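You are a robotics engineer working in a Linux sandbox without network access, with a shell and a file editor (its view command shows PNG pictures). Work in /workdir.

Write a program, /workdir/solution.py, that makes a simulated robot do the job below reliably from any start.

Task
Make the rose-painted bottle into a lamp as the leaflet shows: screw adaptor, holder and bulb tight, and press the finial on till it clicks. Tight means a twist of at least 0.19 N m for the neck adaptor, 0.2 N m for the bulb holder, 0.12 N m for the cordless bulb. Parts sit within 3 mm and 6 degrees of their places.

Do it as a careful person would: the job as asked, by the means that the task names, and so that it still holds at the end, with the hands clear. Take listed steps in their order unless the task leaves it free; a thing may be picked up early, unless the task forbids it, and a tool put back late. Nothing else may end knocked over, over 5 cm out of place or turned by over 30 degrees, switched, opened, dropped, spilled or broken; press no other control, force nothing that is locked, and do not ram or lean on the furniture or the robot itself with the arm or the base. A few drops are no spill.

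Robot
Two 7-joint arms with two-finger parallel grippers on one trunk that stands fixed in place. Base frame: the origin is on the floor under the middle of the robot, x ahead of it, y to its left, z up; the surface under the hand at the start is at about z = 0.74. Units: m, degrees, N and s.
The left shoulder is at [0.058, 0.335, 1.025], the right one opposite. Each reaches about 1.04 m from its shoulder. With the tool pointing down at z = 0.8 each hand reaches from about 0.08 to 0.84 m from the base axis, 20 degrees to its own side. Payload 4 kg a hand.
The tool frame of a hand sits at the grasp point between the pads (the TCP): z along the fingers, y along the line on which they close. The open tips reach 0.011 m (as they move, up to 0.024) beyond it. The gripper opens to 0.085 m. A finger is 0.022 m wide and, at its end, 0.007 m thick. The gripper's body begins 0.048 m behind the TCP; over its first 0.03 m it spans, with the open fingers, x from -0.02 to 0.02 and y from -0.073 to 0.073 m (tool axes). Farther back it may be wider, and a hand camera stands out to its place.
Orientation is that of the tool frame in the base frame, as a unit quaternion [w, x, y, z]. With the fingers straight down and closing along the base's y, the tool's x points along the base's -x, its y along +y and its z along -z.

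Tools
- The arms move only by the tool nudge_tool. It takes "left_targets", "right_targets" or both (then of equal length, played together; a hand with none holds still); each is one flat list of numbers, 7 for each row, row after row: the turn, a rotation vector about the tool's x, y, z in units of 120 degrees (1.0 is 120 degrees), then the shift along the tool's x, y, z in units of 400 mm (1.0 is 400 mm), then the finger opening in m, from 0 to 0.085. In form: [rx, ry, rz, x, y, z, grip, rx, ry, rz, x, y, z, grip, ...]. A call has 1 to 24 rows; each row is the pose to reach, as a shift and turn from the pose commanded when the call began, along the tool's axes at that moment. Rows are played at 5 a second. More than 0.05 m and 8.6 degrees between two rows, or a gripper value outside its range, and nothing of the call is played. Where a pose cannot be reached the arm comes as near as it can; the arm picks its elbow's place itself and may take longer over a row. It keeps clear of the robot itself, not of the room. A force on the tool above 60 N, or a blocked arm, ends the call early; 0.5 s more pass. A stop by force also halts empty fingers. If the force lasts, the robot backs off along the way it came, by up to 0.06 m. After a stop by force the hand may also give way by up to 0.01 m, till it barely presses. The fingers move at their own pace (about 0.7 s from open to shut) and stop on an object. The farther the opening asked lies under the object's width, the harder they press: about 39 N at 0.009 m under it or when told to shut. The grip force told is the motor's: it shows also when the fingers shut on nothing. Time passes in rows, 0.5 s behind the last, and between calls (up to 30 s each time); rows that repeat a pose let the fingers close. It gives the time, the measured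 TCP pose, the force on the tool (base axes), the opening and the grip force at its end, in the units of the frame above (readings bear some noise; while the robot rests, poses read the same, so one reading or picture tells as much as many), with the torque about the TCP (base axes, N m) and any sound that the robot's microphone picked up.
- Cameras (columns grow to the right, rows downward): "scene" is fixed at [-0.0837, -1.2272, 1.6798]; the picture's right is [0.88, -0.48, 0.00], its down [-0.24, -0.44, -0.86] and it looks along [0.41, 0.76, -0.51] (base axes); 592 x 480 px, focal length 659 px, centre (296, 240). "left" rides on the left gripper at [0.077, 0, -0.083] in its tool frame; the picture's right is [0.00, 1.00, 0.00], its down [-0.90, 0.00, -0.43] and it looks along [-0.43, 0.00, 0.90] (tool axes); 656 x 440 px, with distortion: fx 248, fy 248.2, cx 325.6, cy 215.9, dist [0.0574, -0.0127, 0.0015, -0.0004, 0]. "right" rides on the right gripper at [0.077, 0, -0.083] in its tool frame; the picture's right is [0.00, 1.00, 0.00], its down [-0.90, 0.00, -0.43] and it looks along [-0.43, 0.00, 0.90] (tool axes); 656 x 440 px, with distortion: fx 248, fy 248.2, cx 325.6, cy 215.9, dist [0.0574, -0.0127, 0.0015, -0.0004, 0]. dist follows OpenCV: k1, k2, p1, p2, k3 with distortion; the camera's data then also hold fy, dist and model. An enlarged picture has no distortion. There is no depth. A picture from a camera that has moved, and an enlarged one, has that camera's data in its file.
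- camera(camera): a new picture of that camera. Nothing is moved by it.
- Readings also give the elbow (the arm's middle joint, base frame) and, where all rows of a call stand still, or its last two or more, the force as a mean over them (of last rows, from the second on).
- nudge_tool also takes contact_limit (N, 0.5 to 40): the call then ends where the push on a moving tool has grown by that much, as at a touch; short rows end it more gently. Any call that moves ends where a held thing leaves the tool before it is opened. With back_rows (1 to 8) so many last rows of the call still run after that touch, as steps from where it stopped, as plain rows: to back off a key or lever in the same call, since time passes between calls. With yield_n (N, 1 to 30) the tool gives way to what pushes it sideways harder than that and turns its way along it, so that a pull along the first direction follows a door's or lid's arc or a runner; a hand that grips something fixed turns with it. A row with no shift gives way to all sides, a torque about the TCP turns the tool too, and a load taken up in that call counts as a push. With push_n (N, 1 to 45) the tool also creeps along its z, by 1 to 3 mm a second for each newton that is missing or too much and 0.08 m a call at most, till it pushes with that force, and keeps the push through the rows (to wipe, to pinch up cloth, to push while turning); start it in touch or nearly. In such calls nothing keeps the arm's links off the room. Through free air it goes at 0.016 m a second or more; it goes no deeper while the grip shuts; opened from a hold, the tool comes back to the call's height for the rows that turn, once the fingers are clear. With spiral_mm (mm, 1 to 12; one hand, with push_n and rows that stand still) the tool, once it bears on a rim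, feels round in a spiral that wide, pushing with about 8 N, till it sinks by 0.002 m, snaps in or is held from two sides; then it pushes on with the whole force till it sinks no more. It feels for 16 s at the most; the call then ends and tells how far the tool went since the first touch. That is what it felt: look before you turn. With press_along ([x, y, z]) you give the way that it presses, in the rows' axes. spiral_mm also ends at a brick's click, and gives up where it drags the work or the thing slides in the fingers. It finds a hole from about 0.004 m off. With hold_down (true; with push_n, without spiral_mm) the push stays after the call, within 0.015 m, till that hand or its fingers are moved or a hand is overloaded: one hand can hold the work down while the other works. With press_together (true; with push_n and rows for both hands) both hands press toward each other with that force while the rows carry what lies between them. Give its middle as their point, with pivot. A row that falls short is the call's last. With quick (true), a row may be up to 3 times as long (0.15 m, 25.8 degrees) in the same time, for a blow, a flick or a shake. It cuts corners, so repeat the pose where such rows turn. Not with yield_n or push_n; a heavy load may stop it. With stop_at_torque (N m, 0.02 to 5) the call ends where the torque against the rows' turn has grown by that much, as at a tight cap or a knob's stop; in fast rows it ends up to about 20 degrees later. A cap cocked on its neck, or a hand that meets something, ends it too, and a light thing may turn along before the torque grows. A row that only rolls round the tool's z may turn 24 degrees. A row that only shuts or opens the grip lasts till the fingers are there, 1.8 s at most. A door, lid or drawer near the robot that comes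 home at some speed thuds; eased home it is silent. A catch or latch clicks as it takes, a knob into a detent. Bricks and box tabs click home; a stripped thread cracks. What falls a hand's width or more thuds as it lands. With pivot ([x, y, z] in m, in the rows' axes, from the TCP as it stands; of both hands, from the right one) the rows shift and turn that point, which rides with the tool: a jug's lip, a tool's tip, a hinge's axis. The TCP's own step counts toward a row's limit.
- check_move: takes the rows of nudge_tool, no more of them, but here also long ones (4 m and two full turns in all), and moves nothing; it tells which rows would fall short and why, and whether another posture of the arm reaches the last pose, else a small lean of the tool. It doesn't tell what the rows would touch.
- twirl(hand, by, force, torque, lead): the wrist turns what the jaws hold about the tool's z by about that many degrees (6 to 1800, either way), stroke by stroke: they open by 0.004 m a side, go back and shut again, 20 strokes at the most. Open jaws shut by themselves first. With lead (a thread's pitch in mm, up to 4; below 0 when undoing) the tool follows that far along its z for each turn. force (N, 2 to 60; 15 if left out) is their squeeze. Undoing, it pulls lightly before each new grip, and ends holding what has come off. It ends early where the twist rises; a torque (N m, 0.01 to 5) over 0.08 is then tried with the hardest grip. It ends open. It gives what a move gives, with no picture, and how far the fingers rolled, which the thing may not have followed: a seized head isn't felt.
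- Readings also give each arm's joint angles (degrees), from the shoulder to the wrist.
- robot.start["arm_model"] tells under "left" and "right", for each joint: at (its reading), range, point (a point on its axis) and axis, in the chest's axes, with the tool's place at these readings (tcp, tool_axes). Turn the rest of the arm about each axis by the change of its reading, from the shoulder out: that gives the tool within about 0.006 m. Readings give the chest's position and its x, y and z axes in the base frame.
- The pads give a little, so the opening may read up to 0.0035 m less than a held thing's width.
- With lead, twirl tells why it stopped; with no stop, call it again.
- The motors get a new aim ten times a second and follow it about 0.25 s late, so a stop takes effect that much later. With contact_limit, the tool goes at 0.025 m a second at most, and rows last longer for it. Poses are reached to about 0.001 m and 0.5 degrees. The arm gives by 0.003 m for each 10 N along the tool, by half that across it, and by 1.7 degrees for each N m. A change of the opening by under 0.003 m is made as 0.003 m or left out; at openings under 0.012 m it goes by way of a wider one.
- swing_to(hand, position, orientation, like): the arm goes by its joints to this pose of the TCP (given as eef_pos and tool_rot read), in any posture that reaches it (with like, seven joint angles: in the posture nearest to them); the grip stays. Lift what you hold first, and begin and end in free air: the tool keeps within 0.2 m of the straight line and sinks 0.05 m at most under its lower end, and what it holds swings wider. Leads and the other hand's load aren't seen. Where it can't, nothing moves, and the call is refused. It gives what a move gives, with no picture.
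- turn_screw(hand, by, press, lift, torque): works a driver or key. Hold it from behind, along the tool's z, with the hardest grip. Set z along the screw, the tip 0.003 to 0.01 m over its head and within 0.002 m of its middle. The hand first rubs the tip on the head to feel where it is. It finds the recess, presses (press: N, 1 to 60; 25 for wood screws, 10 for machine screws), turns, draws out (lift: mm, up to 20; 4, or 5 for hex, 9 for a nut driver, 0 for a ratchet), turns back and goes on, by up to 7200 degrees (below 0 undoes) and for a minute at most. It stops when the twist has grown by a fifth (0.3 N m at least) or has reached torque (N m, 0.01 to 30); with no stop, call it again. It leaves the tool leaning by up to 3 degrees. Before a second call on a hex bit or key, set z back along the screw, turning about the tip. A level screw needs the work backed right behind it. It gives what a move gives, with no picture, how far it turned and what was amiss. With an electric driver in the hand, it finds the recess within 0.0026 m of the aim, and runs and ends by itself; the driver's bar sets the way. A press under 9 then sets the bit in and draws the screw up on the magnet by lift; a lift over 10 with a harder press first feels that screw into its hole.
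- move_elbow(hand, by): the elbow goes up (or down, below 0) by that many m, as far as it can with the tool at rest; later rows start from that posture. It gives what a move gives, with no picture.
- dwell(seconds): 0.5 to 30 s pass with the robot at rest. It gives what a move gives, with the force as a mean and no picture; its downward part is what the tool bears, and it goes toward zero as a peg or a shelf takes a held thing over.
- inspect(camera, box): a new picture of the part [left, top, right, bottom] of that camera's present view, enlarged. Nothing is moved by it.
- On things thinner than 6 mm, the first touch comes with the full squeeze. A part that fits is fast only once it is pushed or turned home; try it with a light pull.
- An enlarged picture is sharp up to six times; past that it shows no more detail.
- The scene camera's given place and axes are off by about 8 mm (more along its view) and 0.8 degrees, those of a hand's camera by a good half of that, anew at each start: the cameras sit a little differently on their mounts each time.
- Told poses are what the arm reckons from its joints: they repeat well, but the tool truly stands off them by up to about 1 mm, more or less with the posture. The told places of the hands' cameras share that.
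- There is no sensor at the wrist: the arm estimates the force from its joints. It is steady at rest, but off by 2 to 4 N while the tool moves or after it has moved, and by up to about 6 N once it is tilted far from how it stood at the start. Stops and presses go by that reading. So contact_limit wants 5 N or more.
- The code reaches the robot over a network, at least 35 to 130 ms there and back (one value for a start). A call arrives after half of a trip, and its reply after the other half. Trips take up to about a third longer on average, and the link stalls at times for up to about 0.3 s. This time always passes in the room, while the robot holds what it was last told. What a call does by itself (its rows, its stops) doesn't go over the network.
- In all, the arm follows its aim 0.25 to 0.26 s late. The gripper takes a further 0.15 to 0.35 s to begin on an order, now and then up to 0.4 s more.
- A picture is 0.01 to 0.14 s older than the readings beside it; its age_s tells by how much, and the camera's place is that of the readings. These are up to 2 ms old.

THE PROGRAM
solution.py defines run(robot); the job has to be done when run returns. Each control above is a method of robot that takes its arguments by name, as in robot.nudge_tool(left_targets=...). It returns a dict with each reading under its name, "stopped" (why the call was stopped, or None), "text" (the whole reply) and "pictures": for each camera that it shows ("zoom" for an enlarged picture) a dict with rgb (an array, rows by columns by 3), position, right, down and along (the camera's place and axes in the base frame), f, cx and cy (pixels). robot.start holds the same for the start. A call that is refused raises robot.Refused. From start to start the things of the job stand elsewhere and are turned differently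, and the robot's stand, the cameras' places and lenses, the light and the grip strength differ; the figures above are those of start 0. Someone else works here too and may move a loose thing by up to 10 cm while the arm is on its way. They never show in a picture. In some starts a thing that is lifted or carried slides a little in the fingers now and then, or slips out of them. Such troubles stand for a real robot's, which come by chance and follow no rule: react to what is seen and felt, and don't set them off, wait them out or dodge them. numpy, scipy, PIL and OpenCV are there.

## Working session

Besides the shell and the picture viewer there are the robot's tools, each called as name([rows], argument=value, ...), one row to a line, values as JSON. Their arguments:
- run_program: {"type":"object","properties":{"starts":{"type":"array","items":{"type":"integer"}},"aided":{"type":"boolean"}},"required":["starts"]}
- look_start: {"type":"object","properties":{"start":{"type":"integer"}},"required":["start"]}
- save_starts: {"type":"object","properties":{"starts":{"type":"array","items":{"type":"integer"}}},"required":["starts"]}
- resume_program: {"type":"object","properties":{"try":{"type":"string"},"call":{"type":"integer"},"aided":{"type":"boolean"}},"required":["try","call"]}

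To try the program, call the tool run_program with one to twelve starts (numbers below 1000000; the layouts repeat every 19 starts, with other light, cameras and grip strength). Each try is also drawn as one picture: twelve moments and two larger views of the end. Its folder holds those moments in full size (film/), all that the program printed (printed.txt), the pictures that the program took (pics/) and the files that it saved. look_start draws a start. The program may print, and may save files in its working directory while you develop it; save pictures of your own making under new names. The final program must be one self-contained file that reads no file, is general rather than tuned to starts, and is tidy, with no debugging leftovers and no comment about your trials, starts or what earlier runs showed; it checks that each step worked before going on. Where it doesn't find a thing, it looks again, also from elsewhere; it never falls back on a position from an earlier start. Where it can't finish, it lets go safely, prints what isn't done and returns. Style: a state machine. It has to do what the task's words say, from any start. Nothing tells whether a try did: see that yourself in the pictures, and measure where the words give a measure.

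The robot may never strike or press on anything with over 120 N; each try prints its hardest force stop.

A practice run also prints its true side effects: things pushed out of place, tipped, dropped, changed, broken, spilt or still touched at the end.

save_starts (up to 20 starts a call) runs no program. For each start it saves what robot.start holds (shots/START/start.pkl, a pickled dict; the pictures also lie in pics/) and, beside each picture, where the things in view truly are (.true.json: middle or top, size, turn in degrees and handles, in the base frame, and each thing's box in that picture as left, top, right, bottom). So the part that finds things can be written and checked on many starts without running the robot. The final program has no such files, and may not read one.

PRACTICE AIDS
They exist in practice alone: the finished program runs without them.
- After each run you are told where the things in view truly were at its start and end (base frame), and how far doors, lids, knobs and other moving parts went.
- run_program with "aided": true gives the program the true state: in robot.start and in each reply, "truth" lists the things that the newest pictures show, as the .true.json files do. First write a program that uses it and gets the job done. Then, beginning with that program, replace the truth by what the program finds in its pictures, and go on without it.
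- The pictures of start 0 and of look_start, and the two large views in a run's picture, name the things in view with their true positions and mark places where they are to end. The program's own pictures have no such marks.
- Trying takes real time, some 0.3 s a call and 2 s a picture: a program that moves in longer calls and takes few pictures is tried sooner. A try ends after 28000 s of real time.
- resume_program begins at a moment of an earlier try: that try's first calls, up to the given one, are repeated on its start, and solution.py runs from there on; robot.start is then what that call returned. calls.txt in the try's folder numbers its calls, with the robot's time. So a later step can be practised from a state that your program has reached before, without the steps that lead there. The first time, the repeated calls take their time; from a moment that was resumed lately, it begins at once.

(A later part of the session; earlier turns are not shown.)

View /workdir/view/a.png

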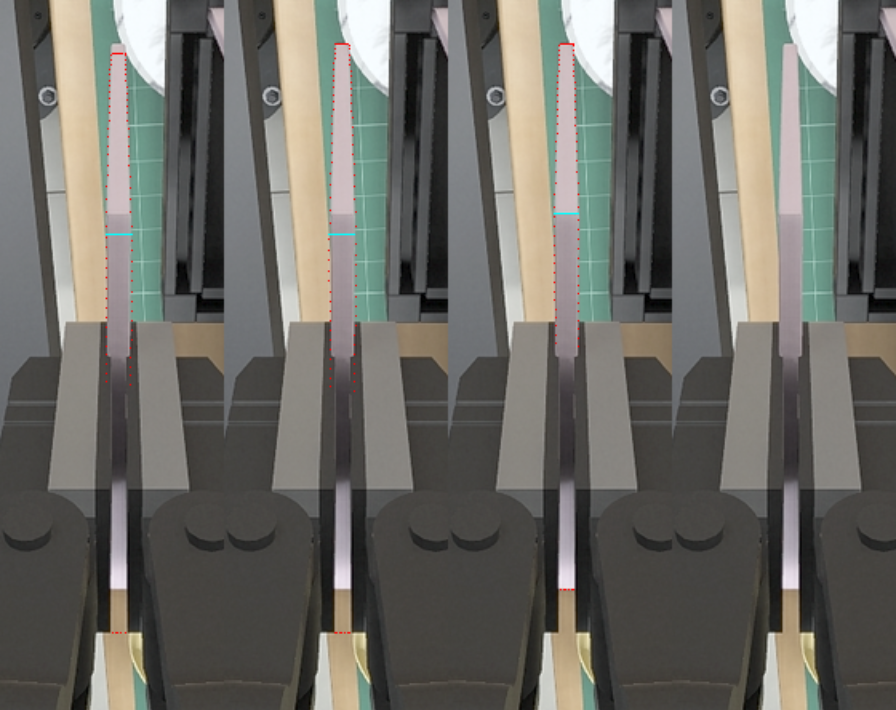

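```bash
cd /workdir && ls && wc -l src/*.py && cat src/j_job.py
```

```text
dev
pics
runs
shots
solution.py
src
start0
view
   133 src/a_math.py
   169 src/b_solids.py
   107 src/c_parts.py
   190 src/d_vision.py
   199 src/e_find.py
    71 src/f_chain.py
    84 src/g_world.py
   347 src/h_arm.py
   141 src/i_plan.py
   579 src/j_job.py
  2020 total
# ---------------------------------------------------------------- the job

class Step:
    """One step of the leaflet: a part, the kind it goes on, its seat there (mm), how far above the seat it begins to enter
    and comes to rest by itself (mm), the yaws it may have, its thread if it has one, and how far outward (mm) it waits."""

    def __init__(self, kind, on, seat, rise, rest=0.0, yaws=ROUND, thread=None, turn=0, berth=0):
        self.kind, self.on, self.rise, self.rest, self.yaws, self.thread = kind, on, rise * MM, rest * MM, yaws, thread
        self.seat, self.berth = pose(R=rot(UP, turn)) @ pose(np.array(seat) * MM), berth * MM * heading(turn)
        self.highest = self.rest + min(4 * MM, 0.8 * (self.rise - self.rest))


Thread = collections.namedtuple('Thread', 'pitch twist grip')

STEPS = [
    Step(BOTTLE, FOOT, (0, 0, 12), 16),
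    Step(ADAPTOR, BOTTLE, (0, 0, 137), 13, 6, thread=Thread(3.0, 0.34, Grip(ADAPTOR, (0, 0, 14), 35, 46, (3.5,), (0,), stand_off=0.075))),
    Step(DISH, ADAPTOR, (0, 0, 17), 63),
    Step(BLACK_BEAD, ADAPTOR, (0, 0, 25.5), 54.5),
    Step(WHITE_BEAD, ADAPTOR, (0, 0, 38.5), 41.5),
    Step(BLACK_BEAD, ADAPTOR, (0, 0, 51.5), 28.5),
    Step(BASE, ADAPTOR, (0, 0, 64.5), 15.5),
    Step(HOLDER, ADAPTOR, (0, 0, 68), 12, 6, thread=Thread(1.5, 0.34, Grip(HOLDER, (0, 0, 26), 30, 41, (8,), (0,)))),
    Step(BULB, HOLDER, (0, 0, 23), 11.8, 8, thread=Thread(2.8, 0.24, Grip(BULB, (0, 0, 35.3), 35, 46, (10,), (0,)))),
    *(Step(PANEL, BASE, (36.15, 0, 3.5), 14.1, yaws=TWO_WAYS, turn=turn, berth=15) for turn in SQUARE),
    Step(ROOF, BASE, (0, 0, 84.5), 7, yaws=SQUARE),
    Step(FINIAL, ROOF, (0, 0, 33), 8, 1),
]
# The tilts at which each kind may rest on the table, the usual one first.
RESTS = {FOOT: [0], BOTTLE: [0, 90], ROOF: [0, 155], BASE: [0, 180], ADAPTOR: [101, 0], DISH: [0, 180], HOLDER: [0, 90, 180],
         BULB: [72], WHITE_BEAD: [0, 90], BLACK_BEAD: [0, 90], FINIAL: [90, 0], PANEL: [90]}
SURVEY = [(0.42, 0.08), (0.66, 0.1), (0.64, 0.36), (0.4, 0.34)]
STEADY_GRIP = Grip(BOTTLE, (0, 0, 65), 58, 85, (20,), (75, 90), stand_off=0.07)
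# The shut fingers wait 12 mm over the finial, with their tips or with their sides.
PRESS_GRIPS = [Grip(FINIAL, (0, 0, 38.2), 0, 0, (1,), (0,), stand_off=0.01), Grip(FINIAL, (0, 0, 48.2), 0, 0, (11,), (90,), stand_off=0.01)]
SHIFT_GRIPS = [Grip(FINIAL, (0, 0, 16), 20, 32, (8,), (tilt,)) for tilt in (0, 45, 70, 90)]
PATIENCE = 9
SEEN = 0.35


class Job:
    """The state machine. Each state is a method that returns the next one."""

    def __init__(self, robot):
        self.robot = robot
        self.world = World([step.kind for step in STEPS] + [FOOT])
        self.arms = [Arm(robot, name, self.world) for name in ('right', 'left')]
        self.arms[0].other, self.arms[1].other = self.arms[::-1]
        self.arm, self.index, self.troubles, self.missing, self.tried = self.arms[0], 0, 0, None, []

    def run(self):
        state = self.survey
        while state:
            try:
                self.world.settle()
                state = state()
            except (Trouble, self.robot.Refused, ValueError) as trouble:
                print(f'step {self.index + 1}: {trouble}')
                self.troubles += 1
                self.missing = trouble.part if isinstance(trouble, Lost) else self.missing
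                state = self.recover if self.troubles < PATIENCE else self.give_up

    @property
    def step(self):
        return STEPS[self.index]

    @property
    def part(self):
        return self.world.parts[self.index]

    @property
    def mate(self):
        return self.first(self.step.on)

    @property
    def berth(self):
        """The shift from over the seat to where the part of this step waits, clear of its neighbours."""
        return self.mate.pose[:3, :3] @ self.step.berth

    def first(self, kind):
        return next(part for part in self.world.parts if part.kind is kind)

    def seats(self, above=2 * MM):
        """The poses that the part of this step may have, a little above where it comes to rest in the lamp."""
        seat = self.mate.pose @ self.step.seat @ along(self.step.rest + above)
        return np.array([seat @ pose(R=rot(UP, yaw)) for yaw in self.step.yaws])

    # States

    def survey(self):
        """Calibrates the hand cameras, and finds board, parts and clutter."""
        world, views = self.world, []
        for arm in self.arms:
            arm.other.park()
            trust, own = 0, []
            for point in self.survey_points(arm):
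                own.append(arm.overlook(point, 0.43))
                if trust < 0.88:
                    mount, hue, score = calibrate(arm.shoot((140, 205, 510, 440)), arm.opening)
                    if score > trust:
                        arm.mount, grey, trust = mount, hue, score
            arm.wood = wood_hue(own, grey)
            for view in own:
                view.camera, view.wood = view.own[0][1] @ arm.mount, arm.wood
            views += own
        board = find_board(views, (0.15, -0.65), (0.9, 0.65))
        if board.score < 0.55:
            raise Trouble('the rack with the panels is not to be seen')
        world.board = board.pose
        for part, slot in zip((part for part in world.parts if part.kind is PANEL), RACK):
            part.pose = world.board @ slot
        for least, kind in itertools.product((0.65, 0.42), RESTS):
            for part in world.parts:
                if part.kind is kind and part.pose is None:
                    self.spot(part, views, RESTS[kind][:2 if kind is BOTTLE else 1], least)
        world.map_clutter(views)
        return self.pick

    def find(self):
        """Looks for a missing part, first round its last place and then all over the table."""
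        part, views = self.missing, []
        hint, part.pose = part.hint if part.pose is None else part.middle, None
        arms = sorted((arm for arm in self.arms if not arm.part), key=lambda arm: 0 if hint is None else -arm.side * hint[1])
        if hint is not None:
            views += self.look_round(arms[0], flat(hint) + TABLE * UP)
            self.spot(part, views, RESTS[part.kind], 0.55, hint)
        for arm in arms:
            if part.pose is None:
                arm.other.park()
                views += [arm.overlook(point, 0.4) for point in self.survey_points(arm)]
                self.spot(part, views, RESTS[part.kind], 0.55 if arm is not arms[-1] else 0.4)
        part.hint = hint
        if part.pose is None:
            raise Trouble(f'the {part.kind.name} is nowhere to be seen')
        self.world.map_clutter(views)
        self.missing = None
        return self.recover

    def find_lamp(self):
        """Measures anew where the lamp stands, by its foot, and looks whether its newest part is still on it."""
        foot, part, arm = self.first(FOOT), self.part, self.arm.other if self.arm.part else self.arm
        views, loose = self.look_round(arm, foot.middle), World([])
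        loose.board, loose.parts = self.world.board, [part for part in self.world.parts if not part.mounted]
        found = search(FOOT, views, loose, foot.middle - 0.22, foot.middle + 0.22, 0)
        if found.score > SEEN:
            self.world.relocate(foot, found.pose)
            self.world.settle()
        self.missing = None
        if part.mounted and self.refit(part, arm.side_views(apply(part.pose, part.kind.skin))).score < SEEN:
            self.missing, part.mounted = part, False
        return self.recover

    def pick(self):
        """Looks closely at the part of this step, takes it and lifts it."""
        part = self.part
        for needed in (self.mate, part):
            if needed.pose is None:
                raise Lost(needed)
        way = self.way(self.arms, 0.3)
        arm = self.arm = way.arm
        arm.other.park()
        for _ in range(3):
            arm.set_opening(way.grip.opening)
            planned = part.pose @ way.tool
            self.locate(arm, part, planned @ along(-STAND_OFF), way.q)
            way = self.way([arm], 2.0)
            distance, turn = apart(planned, part.pose @ way.tool)
            if distance < 0.025 and turn < 25 and way.grip.opening == arm.asked:
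                break
        tool = part.pose @ way.tool
        if turn >= 25:
            arm.travel(tool @ along(-STAND_OFF), way.q)
        arm.set_opening(way.grip.opening)
        self.tried.append(tool)
        arm.take(way.grip, tool)
        arm.part, arm.hold, part.pose = part, inv(way.tool), None
        self.lift(arm)
        self.check_hold(arm)
        return self.place

    def place(self):
        """Brings the part over its place, lines it up there and lowers it till it rests."""
        arm, part, step, mate = self.arm, self.part, self.step, self.mate
        arm.other.park()
        q, cost = place_costs(arm, arm.grip, self.seats(5 * MM) @ inv(arm.hold), step.rise + HOVER, True, 0.3)
        if not np.isfinite(cost.min()):
            return self.set_down
        seat, planned = step.seat @ pose(R=rot(UP, step.yaws[cost.argmin()])), arm.hold

        def over(height, aside=np.zeros(3)):
            return shifted(mate.pose @ seat @ along(height) @ inv(arm.hold), aside)

        def height():
            return (inv(mate.pose @ seat) @ arm.pose @ arm.hold)[2, 3]

        sight = self.sight_shade if part.kind is ROOF else self.sight_mate
        aim = sight(arm, over(step.rise + HOVER, self.berth), q[cost.argmin()])
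        arm.move(over(step.rise + HOVER, aim + self.berth))
        self.check_hold(arm, watched=part.kind is BULB or self.troubles > 0)
        distance, turn = apart(planned, arm.hold)
        if (distance > 3 * MM or turn > 6) and not arm.dangles():
            raise Trouble('it slid in the hand')
        if arm.feel(over(step.rise + 3 * MM, aim), row=3 * MM) > 2 * MM:
            raise Trouble('it touches too early')
        for aside in aim + self.pecks():
            arm.move(over(step.rise + 3 * MM, aside), within=0.25 * MM)
            arm.feel(over(step.rise - 4 * MM, aside), row=MM)
            print('entry', height() / MM, step.rise / MM, arm.force)  # dev
            if height() < max(step.rise - 2.5 * MM, step.highest):
                break
            arm.move(over(step.rise + 4 * MM, aside))
        else:
            raise Trouble('it does not enter')
        if aim.any():
            arm.move(over(step.rise - 4 * MM, aside - aim))
        if height() > step.rest + 8 * MM:
            arm.feel(over(step.rest + 3 * MM, aside - aim))
        arm.feel(over(step.rest - 4 * MM, aside - aim), row=MM)
        print('rest', height() / MM, step.rest / MM, arm.force)  # dev
        if not step.rest - 3 * MM < height() < step.highest:
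            raise Trouble('it does not go home')
        part.pose, part.mounted = mate.pose @ seat @ along(step.rest), True
        arm.let_go()
        return self.fasten()

    def fasten(self):
        return self.screw if self.step.thread else self.press if self.part.kind is FINIAL else self.check

    def screw(self):
        """Takes the part from above and twirls it tight, while the other hand steadies the bottle."""
        part, (pitch, twist, grip) = self.part, self.step.thread
        way = self.reach_over([grip])
        arm = way.arm
        self.steady(arm.other)
        self.locate(arm, part, part.pose @ way.tool @ along(-0.025), way.q)
        arm.take(grip, part.pose @ way.tool)
        tight = False
        for _ in range(6):
            reply = arm.call('twirl', hand=arm.name, by=1080, force=25, torque=twist, lead=pitch)
            tight = 'twist' in (reply['stopped'] or '') and reply['fingers rolled'] < 45
            if tight:
                break
        arm.let_go()
        arm.other.let_go()
        if not tight:
            raise Trouble('it does not come tight')
        part.pose = self.mate.pose @ self.step.seat
        return self.check

    def press(self):
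        """Presses the finial down with the shut fingertips, harder and harder, till it clicks."""
        part, world = self.part, self.world
        if 'snap' not in world.sounds:
            way = self.reach_over(PRESS_GRIPS)
            arm = way.arm
            self.locate(arm, part, part.pose @ way.tool, way.q)
            over = part.pose @ way.tool
            arm.move(over, within=0.5 * MM)
            arm.feel(shifted(over, -0.02 * UP), row=2 * MM)
            for force in (12, 20, 28, 36, 45):
                if 'snap' not in world.sounds:
                    back = shifted(arm.pose, flat(over[:3, 3] - arm.pose[:3, 3]))
                    arm.play([back] * 10, arm.pose, push_n=force, press_along=(-UP @ over[:3, :3]).tolist())
                    print('press', force, (arm.pose[:3, 3] - over[:3, 3]) / MM, arm.force)  # dev
            arm.move(shifted(over, 0.01 * UP), row=0.005)
        if 'snap' not in world.sounds:
            raise Trouble('it does not click')
        part.pose = self.mate.pose @ self.step.seat
        return self.check

    def check(self):
        """Looks whether the part sits in its place."""
        part, arm = self.part, self.arm

        def seated(found, below):
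            off = apply(inv(part.pose), found.pose[:3, 3])
            print('check', found.score, off / MM, angle(found.pose[:3, 2], UP))  # dev
            return found.score > SEEN and norm(off[:2]) < 4 * MM and -below < off[2] < 3 * MM and angle(found.pose[:3, 2], UP) < 6

        found = self.refit(part, [arm.look(apply(part.pose, part.kind.skin))])
        if not seated(found, 3 * MM):
            found = self.refit(part, self.views(arm, part, arm.pose, arm.q))
            if found.score <= SEEN:
                raise Lost(part)
            if not seated(found, 8 * MM):
                if self.fasten() == self.check:
                    part.pose, part.mounted = found.pose, False
                raise Trouble('it does not sit in its place')
        if part.kind is FINIAL:
            return self.centre
        self.index, self.troubles, self.tried, self.world.sounds = self.index + 1, 0, [], ''
        arm.failures = arm.other.failures = 0
        return self.pick

    def centre(self):
        """The roof has play on the panels: shifts it by the finial till it sits square over the base."""
        arm, finial, roof, base = self.arm, self.part, self.mate, self.first(BASE)
        views = arm.side_views(np.concatenate([apply(part.pose, part.kind.skin) for part in (base, roof)]))
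        self.adopt(base, self.refit(base, views))
        found = self.refit(roof, views)
        if found.score < SEEN:
            raise Lost(roof)
        off, spin = flat(apply(found.pose, ROOF.middle) - roof.middle), bearing((found.pose @ inv(roof.pose))[:3, 0])
        print('roof off', off / MM, spin)  # dev
        if norm(off) < 1.3 * MM and abs(spin) < 3:
            return self.finish
        self.adopt(roof, found)
        way = self.reach_over(SHIFT_GRIPS)
        arm = way.arm
        self.locate(arm, roof, finial.pose @ way.tool @ along(-STAND_OFF), way.q)
        arm.take(way.grip, finial.pose @ way.tool)
        arm.move(shifted(turned(finial.pose @ way.tool, rot(UP, -spin), finial.middle), 0.5 * MM * UP - off), within=0.3 * MM, row=MM)
        arm.let_go()
        self.troubles += 1
        return self.centre if self.troubles < PATIENCE else self.give_up

    def set_down(self):
        """Puts the part on a free place of the board, to be taken anew."""
        arm, part = self.arm, self.arm.part
        for rests in self.rests():
            q, cost = place_costs(arm, arm.grip, rests @ inv(arm.hold), LIFT, True, 0.3)
            if np.isfinite(cost.min()):
                break
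        else:
            raise Trouble('no way to set it down')
        arm.travel(shifted(rests[cost.argmin()], LIFT * UP) @ inv(arm.hold), q[cost.argmin()])
        arm.feel(shifted(arm.pose, -(LIFT + 0.012) * UP), row=3 * MM)
        part.pose = arm.pose @ arm.hold
        arm.let_go()
        self.troubles += 1
        return self.pick if self.troubles < PATIENCE else self.give_up

    def recover(self):
        """Frees the hands, and decides where to go on."""
        if self.world.board is None:
            return self.survey
        for arm in (self.arm, self.arm.other):
            self.withdraw(arm)
        if self.missing:
            return self.find_lamp if self.missing.mounted else self.find
        if self.arm.part:
            return self.set_down if self.troubles == 5 and self.part.kind is not PANEL else self.place
        return self.fasten() if self.part.mounted else self.pick

    def give_up(self):
        """Puts down what is in the hand, and tells what is left."""
        for action in (lambda: self.withdraw(self.arm), lambda: self.withdraw(self.arm.other), lambda: self.arm.part and self.set_down()):
            with contextlib.suppress(Trouble, self.robot.Refused, ValueError):
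                action()
        print('Not done:', ', '.join(step.kind.name for step in STEPS[self.index:]))
        return self.finish

    def finish(self):
        for arm in self.arms:
            with contextlib.suppress(Trouble, self.robot.Refused):
                arm.park(0.34)

    # Looking

    def survey_points(self, arm):
        """Points of the table to look at; after a trouble they are other ones."""
        jitter = flat(arm.random.uniform(-0.06, 0.06, 3)) * (self.troubles > 0)
        return [np.array([x, y * arm.side, TABLE]) + jitter for x, y in SURVEY]

    def look_round(self, arm, point):
        """Wide views of the table round a point."""
        arm.other.park()
        views, first = [], arm.random.uniform(0, 120)
        for k in range(3):
            with contextlib.suppress(Trouble):
                views.append(arm.overlook(point + 0.07 * heading(first + 120 * k), 0.3))
        return views

    def spot(self, part, views, tilts, least, near=None):
        """Searches the views for a part, near a point or all over the table."""
        middle, reach = (self.world.board[:3, 3] + 0.045 * X, np.array([0.315, 0.58, 0])) if near is None else (near, 0.2)
        best = Fit(None, least - 0.03)
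        if views and part.kind is PANEL:
            best = better(best, search_rack(views, self.world), 0.03)
        for tilt in tilts:
            if views and best.score < 0.75:
                best = better(best, search(part.kind, views, self.world, middle - reach, middle + reach, tilt), 0.03)
        part.pose = best.pose
        if best.pose is not None and part.kind is FOOT:
            part.pose, part.mounted = pose(flat(part.middle) + BOARD_TOP * UP), True
        elif best.pose is not None and part.kind is PANEL and (flat(part.middle - middle) + 0.02 * UP) @ part.pose[:3, 2] < 0:
            # A panel topples with its top away from where it fell.
            part.pose = turned(part.pose, rot(part.pose[:3, 0], 180), part.middle)

    def views(self, arm, part, base, like, points=None):
        """Two close views of a part from near a tool pose."""
        others, views = self.world.body([part], part.middle), []
        if points is None:
            skin = part.kind.skin
            points = apply(part.pose, skin[skin[:, 2] > part.kind.height - 0.04] if part.mounted and arm.part else skin)
            points = points[clearance(others, points) > -MM]
        points = points[::1 + len(points) // 100]
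        for tool in vantages(arm, base, like, points, others):
            arm.travel(tool, like)
            views.append(arm.look(points))
        return views

    def locate(self, arm, part, base, like):
        """Measures a part's pose anew."""
        self.adopt(part, self.refit(part, self.views(arm, part, base, like)))

    def adopt(self, part, found):
        if found.score < SEEN:
            raise Lost(part)
        self.world.relocate(part, found.pose)

    def refit(self, part, views):
        """The best fit of a part near its last pose."""
        kind, start, others = part.kind, part.pose, self.world.body([part], part.middle)
        if part.mounted:
            lean = 3 if kind in (PANEL, ROOF) else 0.4
            slack, tilt, reach = (2 * MM, 2 * MM, 1.2 * MM), (lean, lean, 5), (6 * MM, 6 * MM, 6 * MM)
            starts = [start @ pose(R=rot(UP, yaw)) for yaw in (range(-42, 45, 6) if kind is BASE else [0])]
            starts += [start @ pose(R=rot(Y, a)) for a in (-3, 3) if kind is PANEL]
        else:
            slack, tilt, reach = 4 * MM, 12, (0.012, 0.012, 0)
            starts = [turned(start, rot(axis, a), part.middle) for axis in (X, Y, UP) for a in (-15, 15)] + [start]
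        found = match(kind, [start], views, slack, tilt, 3 * MM, others)
        if found.score < 0.7:
            starts = [drawn(kind, T, views, grid(reach, 0.0015), others) for T in starts]
            found = better(found, match(kind, starts, views, slack, tilt, 2 * MM, others), 0.03)
        if not part.mounted and angle(found.pose[:3, 2], UP) < 6:
            upright = turned(found.pose, align(found.pose[:3, 2], UP), apply(found.pose, kind.middle))
            found = better(match(kind, [upright], views, slack, (0.05, 0.05, 5), MM, others), found, 0.04)
        return found

    def sight_mate(self, arm, base, like):
        """Measures the part that takes the held one, with the other hand's camera if the load blocks the view;
        returns how far aside of the seat to aim."""
        found = self.refit(self.mate, self.views(arm, self.mate, base, like))
        if found.score < SEEN:
            arm.travel(base, like)
            found = self.refit(self.mate, [self.watch(arm)])
        self.adopt(self.mate, found)
        return np.zeros(3)

    def sight_shade(self, arm, base, like):
        """Measures the lamp by its bulb and its leaning panels; returns how far aside of the seat their opening is best entered."""
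        bulb, panels = self.first(BULB), [part for part in self.world.parts if part.kind is PANEL]
        rims = [apply(panel.pose, PANEL.skin[PANEL.skin[:, 2] > 0.08]) for panel in panels]
        views = self.views(arm, bulb, base, like, np.concatenate(rims + [apply(bulb.pose, BULB.skin[BULB.skin[:, 2] > 0.035])]))
        self.adopt(bulb, self.refit(bulb, views))
        lean, errors = np.zeros(3), []
        for panel in panels:
            found, out = self.refit(panel, views), panel.pose[:3, 0]
            if found.score > SEEN:
                top = apply(found.pose, 2 * PANEL.middle) - apply(panel.pose, 2 * PANEL.middle)
                lean += out * (out @ top)
                errors.append((top[2], bearing((found.pose @ inv(panel.pose))[:3, 0])))
        print('shade', lean / MM, np.array(errors) * (1000, 1))  # dev
        higher, spin = np.median(errors or [(0, 0)], 0)
        self.world.relocate(self.mate, self.mate.pose @ pose(higher * UP, rot(UP, spin)))
        return lean / 4

    def check_hold(self, arm, watched=False):
        """Measures how the part lies in the hand, since it may have slid. If watched, the other hand's camera helps,
        and the part that takes the held one ties the frames of the two arms together."""
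        views = []
        if watched and not arm.dropped():
            with contextlib.suppress(Trouble):
                view = self.watch(arm)
                found = self.refit(self.mate, [view])
                if found.score > SEEN:
                    off, ray = self.mate.middle - apply(found.pose, self.mate.kind.middle), unit(self.mate.middle - view.camera[:3, 3])
                    view.camera = inv(arm.pose) @ shifted(view.camera, off - ray * (ray @ off))
                    view.own = hand_solids(arm.opening) + moved(self.world.body(near=self.mate.middle), inv(arm.pose))
                    views.append(view)
        views.append(arm.look_at_load())
        arm.heed()
        found = match_load(arm.part.kind, arm.hold, views)
        if found.score < SEEN:
            raise Trouble('it is not seen in the hand')
        arm.hold = found.pose

    def watch(self, arm):
        """The other hand's view, from the side, of the held part and of the part that takes it."""
        mate, skin, held = self.mate, arm.part.kind.skin, arm.pose @ arm.hold
        end = apply(held, skin[skin[:, 2] < 0.02])
        screens = moved(hand_solids(arm.opening), arm.pose) + self.world.body(near=mate.middle)
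        arm.other.face(end.mean(0), Arm.SIDE_RAYS, [
            8 * hidden(screens, end, end.mean(0) - ray).mean() - 4 * (unit(flat(ray)) @ arm.pose[:3, 1]) ** 2 for ray in Arm.SIDE_RAYS])
        view = arm.other.look(np.concatenate([apply(held, skin), apply(mate.pose, mate.kind.skin)]))
        view.own += moved(arm.own(), arm.pose)
        return view

    # Handling

    def rests(self):
        """For each way in which the part of this step may rest, the most upright first: its poses on free places of the board."""
        kind, spots = self.part.kind, self.world.free_spots(self.mate.middle)
        if kind is PANEL:
            yield np.array([self.world.board @ RACK[self.index % 4 - 1] @ pose(2 * MM * UP, rot(UP, yaw)) for yaw in TWO_WAYS])
        for tilt in sorted(RESTS[kind]):
            leans = [rot(UP, a) @ rot(Y, tilt) for a in range(0, 360 if tilt else 90, 45)]
            yield np.array([resting(kind, lean @ rot(UP, yaw), spot, BOARD_TOP + 2 * MM)
                            for spot in spots for lean in leans for yaw in self.step.yaws])

    def way(self, arms, haste):
        """The best way to bring the part of this step to the lamp, or else to a free place on the way there."""
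        goals = itertools.chain([(self.seats(), self.step.rise)], ((rests, 0) for rests in self.rests() if self.troubles))
        for seats, rise in goals:
            way = best_way(arms, self.part, seats, rise + HOVER, haste, self.tried)
            if way.arm:
                return way
        raise Lost(self.part)

    def lift(self, arm):
        """Lifts the held part straight up, clear of the table or of its place in the lamp."""
        below = apply(inv(self.seats(0)[0]), (arm.pose @ arm.hold)[:3, 3])
        at_lamp = norm(below[:2]) < 0.02
        rise = self.step.rise + HOVER - self.step.rest - below[2] if at_lamp else LIFT
        arm.move(shifted(arm.pose, max(rise, 0) * UP), row=0.015)
        if at_lamp and self.berth.any():
            arm.move(shifted(arm.pose, self.berth))

    def pecks(self):
        """Shifts at which to try to enter a part; the more trouble it gave, the wider they are."""
        ring = [0.8 * MM * (1 + self.troubles // 4) * heading(a + 45 * self.troubles) for a in SQUARE]
        return np.array([np.zeros(3)] + ring * (self.troubles > 1)) @ self.mate.pose[:3, :3].T

    def withdraw(self, arm):
        """Draws a hand back from what it touches, with its part if it still has it."""
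        if arm.dropped():
            part, T, seats = arm.part, arm.pose @ arm.hold, self.seats(0)
            arm.let_go()
            part.hint = T[:3, 3]
            if norm(flat(T[:3, 3] - seats[0, :3, 3])) < 5 * MM:
                part.pose, part.mounted = min(seats, key=lambda seat: apart(seat, T)[1]), True
            else:
                self.missing = part
        elif arm.part:
            if arm.room(apply(arm.pose @ arm.hold, arm.part.kind.skin), 0, False).min() < 5 * MM:
                self.lift(arm)
        elif arm.grip:
            arm.let_go()

    def reach_over(self, grips):
        """Brings the better hand before one of the grasps of this step's mounted part; at the end of its reach it leans a little."""
        part, ways = self.part, []
        for arm, grip, lean in itertools.product(self.arms, grips, (0, 2, 4, 6)):
            hinge = np.cross(part.middle - arm.chain.shoulder, UP) @ part.pose[:3, :3]
            tools = turned(np.eye(4), rot(hinge, lean), grip.point) @ grip.choices[0][:, 0]
            q, cost = place_costs(arm, grip, part.pose @ tools, grip.stand_off - 0.02, haste=0.3, without=[part])
            sweep = (part.pose @ tools)[:, :3, :3] @ heading(75)
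            cost = cost + lean + (arm is not self.arm) + np.abs(q[:, 6]) / 200 - 0.4 * arm.side * sweep[:, 1]
            ways.append(Way(cost.min(), arm, grip, tools[cost.argmin()], q[cost.argmin()]))
        way = min(ways, key=lambda way: way.cost)
        if not np.isfinite(way.cost):
            raise Trouble('no hand reaches over it')
        self.arm = way.arm
        way.arm.other.park()
        way.arm.set_opening(way.grip.opening)
        way.arm.travel(shifted(part.pose @ way.tool, way.grip.stand_off * UP), way.q)
        return way

    def steady(self, arm):
        """Holds the bottle from the side, so that it cannot turn or tip."""
        bottle, grip = self.first(BOTTLE), STEADY_GRIP
        tools = bottle.pose @ grip.choices[0].reshape(-1, 4, 4)
        q, cost = arm.postures(np.stack([tools @ along(-grip.stand_off), tools], 1))
        cost = cost + hand_cost(self.world, tools, grip, [bottle]) + np.tile(grip.choices[1], len(ROUND))
        cost = cost + 1.5 * (1 + arm.side * tools[:, 1, 2]) - 3 * tools[:, 2, 2]
        if not np.isfinite(cost.min()):
            raise Trouble('no way to steady the bottle')
        tool = tools[cost.argmin()]
        arm.set_opening(WIDE)
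        found = self.refit(bottle, self.views(arm, bottle, tool @ along(-grip.stand_off), q[cost.argmin()]))
        if found.score < SEEN:
            raise Lost(bottle)
        arm.take(grip, shifted(tool, flat(apply(found.pose, grip.point) - apply(bottle.pose, grip.point))))


def run(robot):
    Job(robot).run()
```

```bash
cd /workdir && cat src/e_find.py
```

```text
# ---------------------------------------------------------------- finding things

def calibrate(picture, opening):
    """From a picture of the open fingers: the camera's true pose in the tool frame, the hue of grey, and the fit's score."""
    view, edges = View(picture, MOUNT), hand_edges(opening)
    shifts = grid((0.016, 0.016, 0.021), (0.001, 0.001, 0.003)) @ MOUNT[:3, :3].T
    start = pose(shifts[scan(edges, np.eye(4), view, shifts, MM).argmax()])
    found = fit(edges, start, [view], 0.02, 1.0, reach=MM, count=400, passes=10)
    faces = grid((0.007, 0, 0.012), 0.002) + (0, 0, tip(opening) - 0.018)
    faces = np.concatenate([faces + side * opening / 2 * Y for side in (1, -1)])
    grey = np.median(sample(view.hues(), view.project(apply(found.pose, faces))), 0)[:2]
    return inv(found.pose) @ MOUNT, grey, found.score


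def wood_hue(views, grey):
    """The hue of the wooden table and board, which serves as white balance."""
    hues = np.concatenate([view.hues()[::4, ::4, :2].reshape(-1, 2) for view in views])
    wood = grey + (0.16, -0.21)
    for reach in (0.2, 0.12, 0.06):
        near = hues[norm(hues - wood) < reach]
        wood = np.median(near, 0) if len(near) > 100 else wood
    return wood


CELL = 2 * MM


def table_map(views, colour, low, high, z, others=()):
    """How well the colour shows at height z in all views, on a grid (x, y) between two corners."""
    points = np.stack(np.meshgrid(np.arange(low[0], high[0], CELL), np.arange(low[1], high[1], CELL), z, indexing='ij'), -1)[:, :, 0]
    total = weight = 0
    for view in views:
        pixels, seen = view.sees(points)
        seen = seen * (1 - sample(view.cover([apply(T, solid.skin) for solid, T in others]), pixels))
        total, weight = total + seen * sample(view.tones[colour], pixels), weight + seen
    return ((total / np.maximum(weight, 0.5)) ** 2).astype(np.float32)


@functools.cache
def footprint(kind, tilt, yaw):
    """A filter that answers with 1 to the shape of a part seen from above, and with 0 to an even colour."""
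    R = rot(UP, yaw) @ rot(Y, tilt)
    reach = norm((kind.skin - kind.middle) @ R.T * (1, 1, 0)).max() + 6 * CELL
    half = int(reach / CELL)
    steps = np.arange(-half, half + 1) * CELL
    points = np.stack(np.meshgrid(steps, steps, np.arange(-7, 8) * min(kind.radius, 0.03) / 7, indexing='ij'), -1)
    inside = (clearance(kind.body, points @ R + kind.middle).min(-1) < MM).astype(np.uint8)
    band = cv2.dilate(inside, np.ones((11, 11), np.uint8)) - cv2.dilate(inside, np.ones((5, 5), np.uint8))
    return (inside / inside.sum() - band / band.sum()).astype(np.float32)


def resting(kind, R, place, ground):
    """The pose of a part turned by R, with its middle over a place and its lowest point on the ground."""
    z = ground - ((kind.skin - kind.middle) @ R.T)[:, 2].min()
    return pose(np.array([place[0], place[1], z]) - R @ kind.middle, R)


def colour_match(kind, T, views, others=()):
    """How far the part's colour, and no bare table, shows within its outline, and less of it outside;
    and how much bare table lies round it."""
    inner, outer, table = [], [], []
    for view in views:
        points, normals, rim = contour(kind.at(T), view, others, 100)
        if len(points) > 5:
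            pixels, scale = view.project(points), view.f / norm(points - view.camera[:3, 3])[:, None]
            step = normals * np.maximum(2.5, 1.3 * MM * scale)
            beside = (pixels + step)[sample(view.cover([apply(T, kind.skin)]), pixels + step) < 0.5]
            outer += list(sample(view.tones[kind.colour], beside))
            table += list(sample(view.tones['table'], beside))
            inner += list((sample(view.tones[kind.colour], pixels - step) - 0.5 * sample(view.tones['table'], pixels - step))[rim])
    return float(np.mean(inner or [0]) - 0.5 * np.mean(outer or [0])), float(np.mean(table or [0]))


def best_views(views, point, count, others=()):
    """The views that show a point largest, with its surroundings clear of the hand and of other things."""
    points, worth = point + grid((0.012, 0.012, 0), 0.012) + 0.004 * UP, []
    for view in views:
        seen = view.sees(points)[1] * ~hidden(others, points, view.camera[:3, 3])
        worth.append(seen.mean() ** 3 * view.f / norm(point - view.camera[:3, 3]))
    return [views[k] for k in np.argsort(worth)[::-1][:count] if worth[k] > 0.2 * max(max(worth), 300)]


def drawn(kind, start, views, shifts, others=()):
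    """The starting pose, after that one of the shifts which puts most of the part's edges on edges in the views."""
    return shifted(start, shifts[sum(scan(kind.body, start, view, shifts, 1.5 * MM, others) for view in views).argmax()])


def match(kind, starts, views, slack, tilt, reach, others=(), held=False):
    """The best fit of a part from several starting poses. Its score includes the match of colour, unless the fingers shade it."""
    def attempt(start, **effort):
        found = fit(kind.body, start, views, slack, tilt, colour=kind.colour, others=others, about=kind.middle, tied=held, **effort)
        found.score *= ramp(found.points, 5, 25) * (held or ramp(colour_match(kind, found.pose, views, others)[0], -0.2, 0.65))
        return found
    if len(starts) > 2:
        rough = sorted((attempt(start, reach=reach, count=70, passes=5) for start in starts), key=lambda f: -f.score)
        starts, reach = [f.pose for f in rough[:2 + len(starts) // 15]], reach / 2
    return max((attempt(start, reach=reach, passes=8) for start in starts), key=lambda f: f.score)


def better(usual, other, margin):
    """The usual fit, unless the other one scores more by a margin."""
    return other if other.score > usual.score + margin else usual


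def match_load(kind, hold, views):
    """The best fit of a pinched part. It may have slid between the pads; that it has swung, or rolled if it is round,
    shows only if there is a view from the side too."""
    found, across = match(kind, [hold], views, 0.7 * MM, (1, 2, 1), 0.6 * MM, held=True), np.cross(Y, hold[:3, 2])
    rolls, lean = (range(-24, 25, 12), 6) if kind in (BULB, FINIAL, WHITE_BEAD, BLACK_BEAD) else ([0], 2)
    slides = grid((0.006, 0, 0.009), 0.001)
    searches = [([hold], 1.5 * MM),
                ([drawn(kind, hold, views, slides[np.abs(slides[:, 2] - depth) < 3.5 * MM]) for depth in (-6 * MM, 0, 6 * MM)], 1.5 * MM)]
    if len(views) > 1:
        swings = [rot(Y, swing) @ rot(across, roll) for swing in range(-30, 31, 10) for roll in rolls]
        searches.append(([drawn(kind, turned(hold, R, 0.015 * UP), views, slides) for R in swings], 2 * MM))
    for starts, reach in searches:
        other = match(kind, starts, views, (2 * MM, MM, 2 * MM), (lean, 4 * len(views), lean), reach, held=True)
        found = better(found, other, max(0.03, 0.005 * angle(other.pose[:3, 2], hold[:3, 2])))
    return found


def search(kind, views, world, low, high, tilt, count=8):
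    """The best fit of a part that rests between two corners with about this tilt."""
    spots, known = [], [(solid, T) for solid, T in world.body() if isinstance(solid, Box) and solid is not BOARD[0]]
    bare = cv2.GaussianBlur(table_map(views, 'table', low, high, TABLE + 0.005, known), (0, 0), (kind.radius + 0.01) / CELL)
    z = apply(resting(kind, rot(Y, tilt), low, BOARD_TOP - 0.003), kind.middle)[2]
    shown = table_map(views, kind.colour, low, high, z, known)
    yaws = range(0, 360, 15) if tilt % 180 else range(0, 90, 10) if kind.sides else [0]
    answers = np.array([cv2.filter2D(shown, -1, footprint(kind, tilt, yaw), borderType=cv2.BORDER_CONSTANT) for yaw in yaws])
    for i, j in peaks((answers.max(0) * ramp(bare, -0.1, 0.5)).astype(np.float32), 11, 0.08):
        place = np.array([low[0] + i * CELL, low[1] + j * CELL, z])
        if clearance(known, place[None])[0] > 5 * MM:
            spots.append((place, yaws[answers[:, i, j].argmax()]))
    best = Fit(None)
    for place, yaw in spots[:count]:
        others = world.body(near=place)
        near = best_views(views, place, 3, others)
        if near and best.score < 0.75:
            starts = [resting(kind, R, place, world.ground(place)) for R in leanings(kind, tilt, yaw)]
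            starts = [drawn(kind, start, near, grid((0.014, 0.014, 0), 0.002), others) for start in starts]
            found = match(kind, starts, near, 0.01, 25, 4 * MM, others)
            gap = world.room(apply(found.pose, kind.skin)).min()
            found.score *= ramp(-abs(gap), -0.014, -0.006) * ramp(colour_match(kind, found.pose, near, others)[1], -0.6, 0.5)
            found.score *= clearance(known, apply(found.pose, kind.middle)[None])[0] > 4 * MM
            best = better(best, found, 0)
    return best


def search_rack(views, world):
    """The best fit of a panel that has fallen back into a slot of the rack, or that leans or lies there."""
    middle = apply(world.board, RACK_MIDDLE)
    known, near = world.body(near=middle), best_views(views, middle, 3)
    slots = [T for T in world.board @ RACK if clearance(known[len(BOARD):], apply(T, PANEL.middle)) > 4 * MM]
    best = max((match(PANEL, [T], near, 2 * MM, 3, 3 * MM, known) for T in slots if near), key=lambda f: f.score, default=Fit(None))
    if near and best.score < 0.7:
        face, shifts, starts = grid((0, 0.037, 0.049), 0.012), grid((0.12, 0.024, 0.036), 0.006), []
        inside = PANEL.solids[0].distance(face + PANEL.middle) < 0
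        weights = inside / inside.sum() - ~inside / (~inside).sum()
        pinks = [view.tones['pink'] * (1 - view.cover([apply(T, solid.skin) for solid, T in known[len(BOARD):]])) for view in near]
        toppled = [rot(UP, yaw) @ rot(Y, tilt) for tilt in range(-75, 91, 15) for yaw in (-20, 0, 20)]
        for R in world.board[:3, :3] @ np.array(toppled + [rot(X, roll) for roll in range(-35, 36, 10)]):
            shown = sum(sample(pink, view.project(middle + face @ R.T + shifts[:, None])) @ weights for view, pink in zip(near, pinks))
            start = pose(middle + shifts[shown.argmax()] - R @ PANEL.middle, R)
            starts.append(drawn(PANEL, start, near, grid(0.008, 0.002), known))
        best = better(best, match(PANEL, starts, near, 0.01, 25, 4 * MM, known), 0.03)
    return best


def leanings(kind, tilt, yaw):
    """Turns worth trying for a part whose footprint suggests this tilt and yaw."""
    R = rot(UP, yaw) @ rot(Y, tilt)
    if kind.height < 0.015 and tilt % 180 == 0:
        return [R] + [rot(heading(a), 32) @ R for a in range(0, 360, 60)]
    if tilt % 180 == 0 or kind.sides:
        return [rot(UP, a) @ R for a in ((-7, 0, 7) if kind.sides else (0,))]
    turns_round = range(0, 360, 45) if kind.height < 0.03 else (0, 180)
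    return [rot(UP, yaw + a) @ rot(Y, tilt + b) for a in turns_round for b in ((-32, 0) if kind.height < 0.03 else (0, 20))]


def peaks(image, spacing, least):
    """Indices of the local maxima of a map, highest first."""
    found = np.argwhere((image == cv2.dilate(image, np.ones((spacing, spacing), np.uint8))) & (image > least))
    return found[np.argsort(-image[tuple(found.T)])]


def find_board(views, low, high):
    """The board's pose, from the rack with its four panels."""
    body, middle = [(PANEL.solids[0], T) for T in RACK], RACK_MIDDLE
    pink = cv2.GaussianBlur(table_map(views, 'pink', low, high, BOARD_TOP + 0.06), (0, 0), 0.02 / CELL)
    shifts, found = grid((0.06, 0.04, 0), 0.003), []
    for cell in peaks(pink, 21, 0.03)[:8]:
        start = pose((*(np.add(low[:2], cell * CELL) - middle[:2]), BOARD_TOP))
        near = best_views(views, apply(start, middle), 4)
        if near:
            start = shifted(start, shifts[sum(scan(body, start, view, shifts, 3 * MM, count=150) for view in near).argmax()])
            found.append(fit(body, start, near, (0.02, 0.02, 0.002), (0.01, 0.01, 3), 4 * MM, placed(BOARD[1:2], start), 'pink', middle))
    best = max(found, key=lambda f: f.score, default=Fit(pose((0.5, 0, BOARD_TOP))))
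    whole = fit(body + placed(BOARD, np.eye(4)), best.pose, views, (3 * MM, 3 * MM, 1e-6), (0.01, 0.01, 1), about=middle)
    return Fit(shifted(whole.pose, (BOARD_TOP - whole.pose[2, 3]) * UP), best.score)
```

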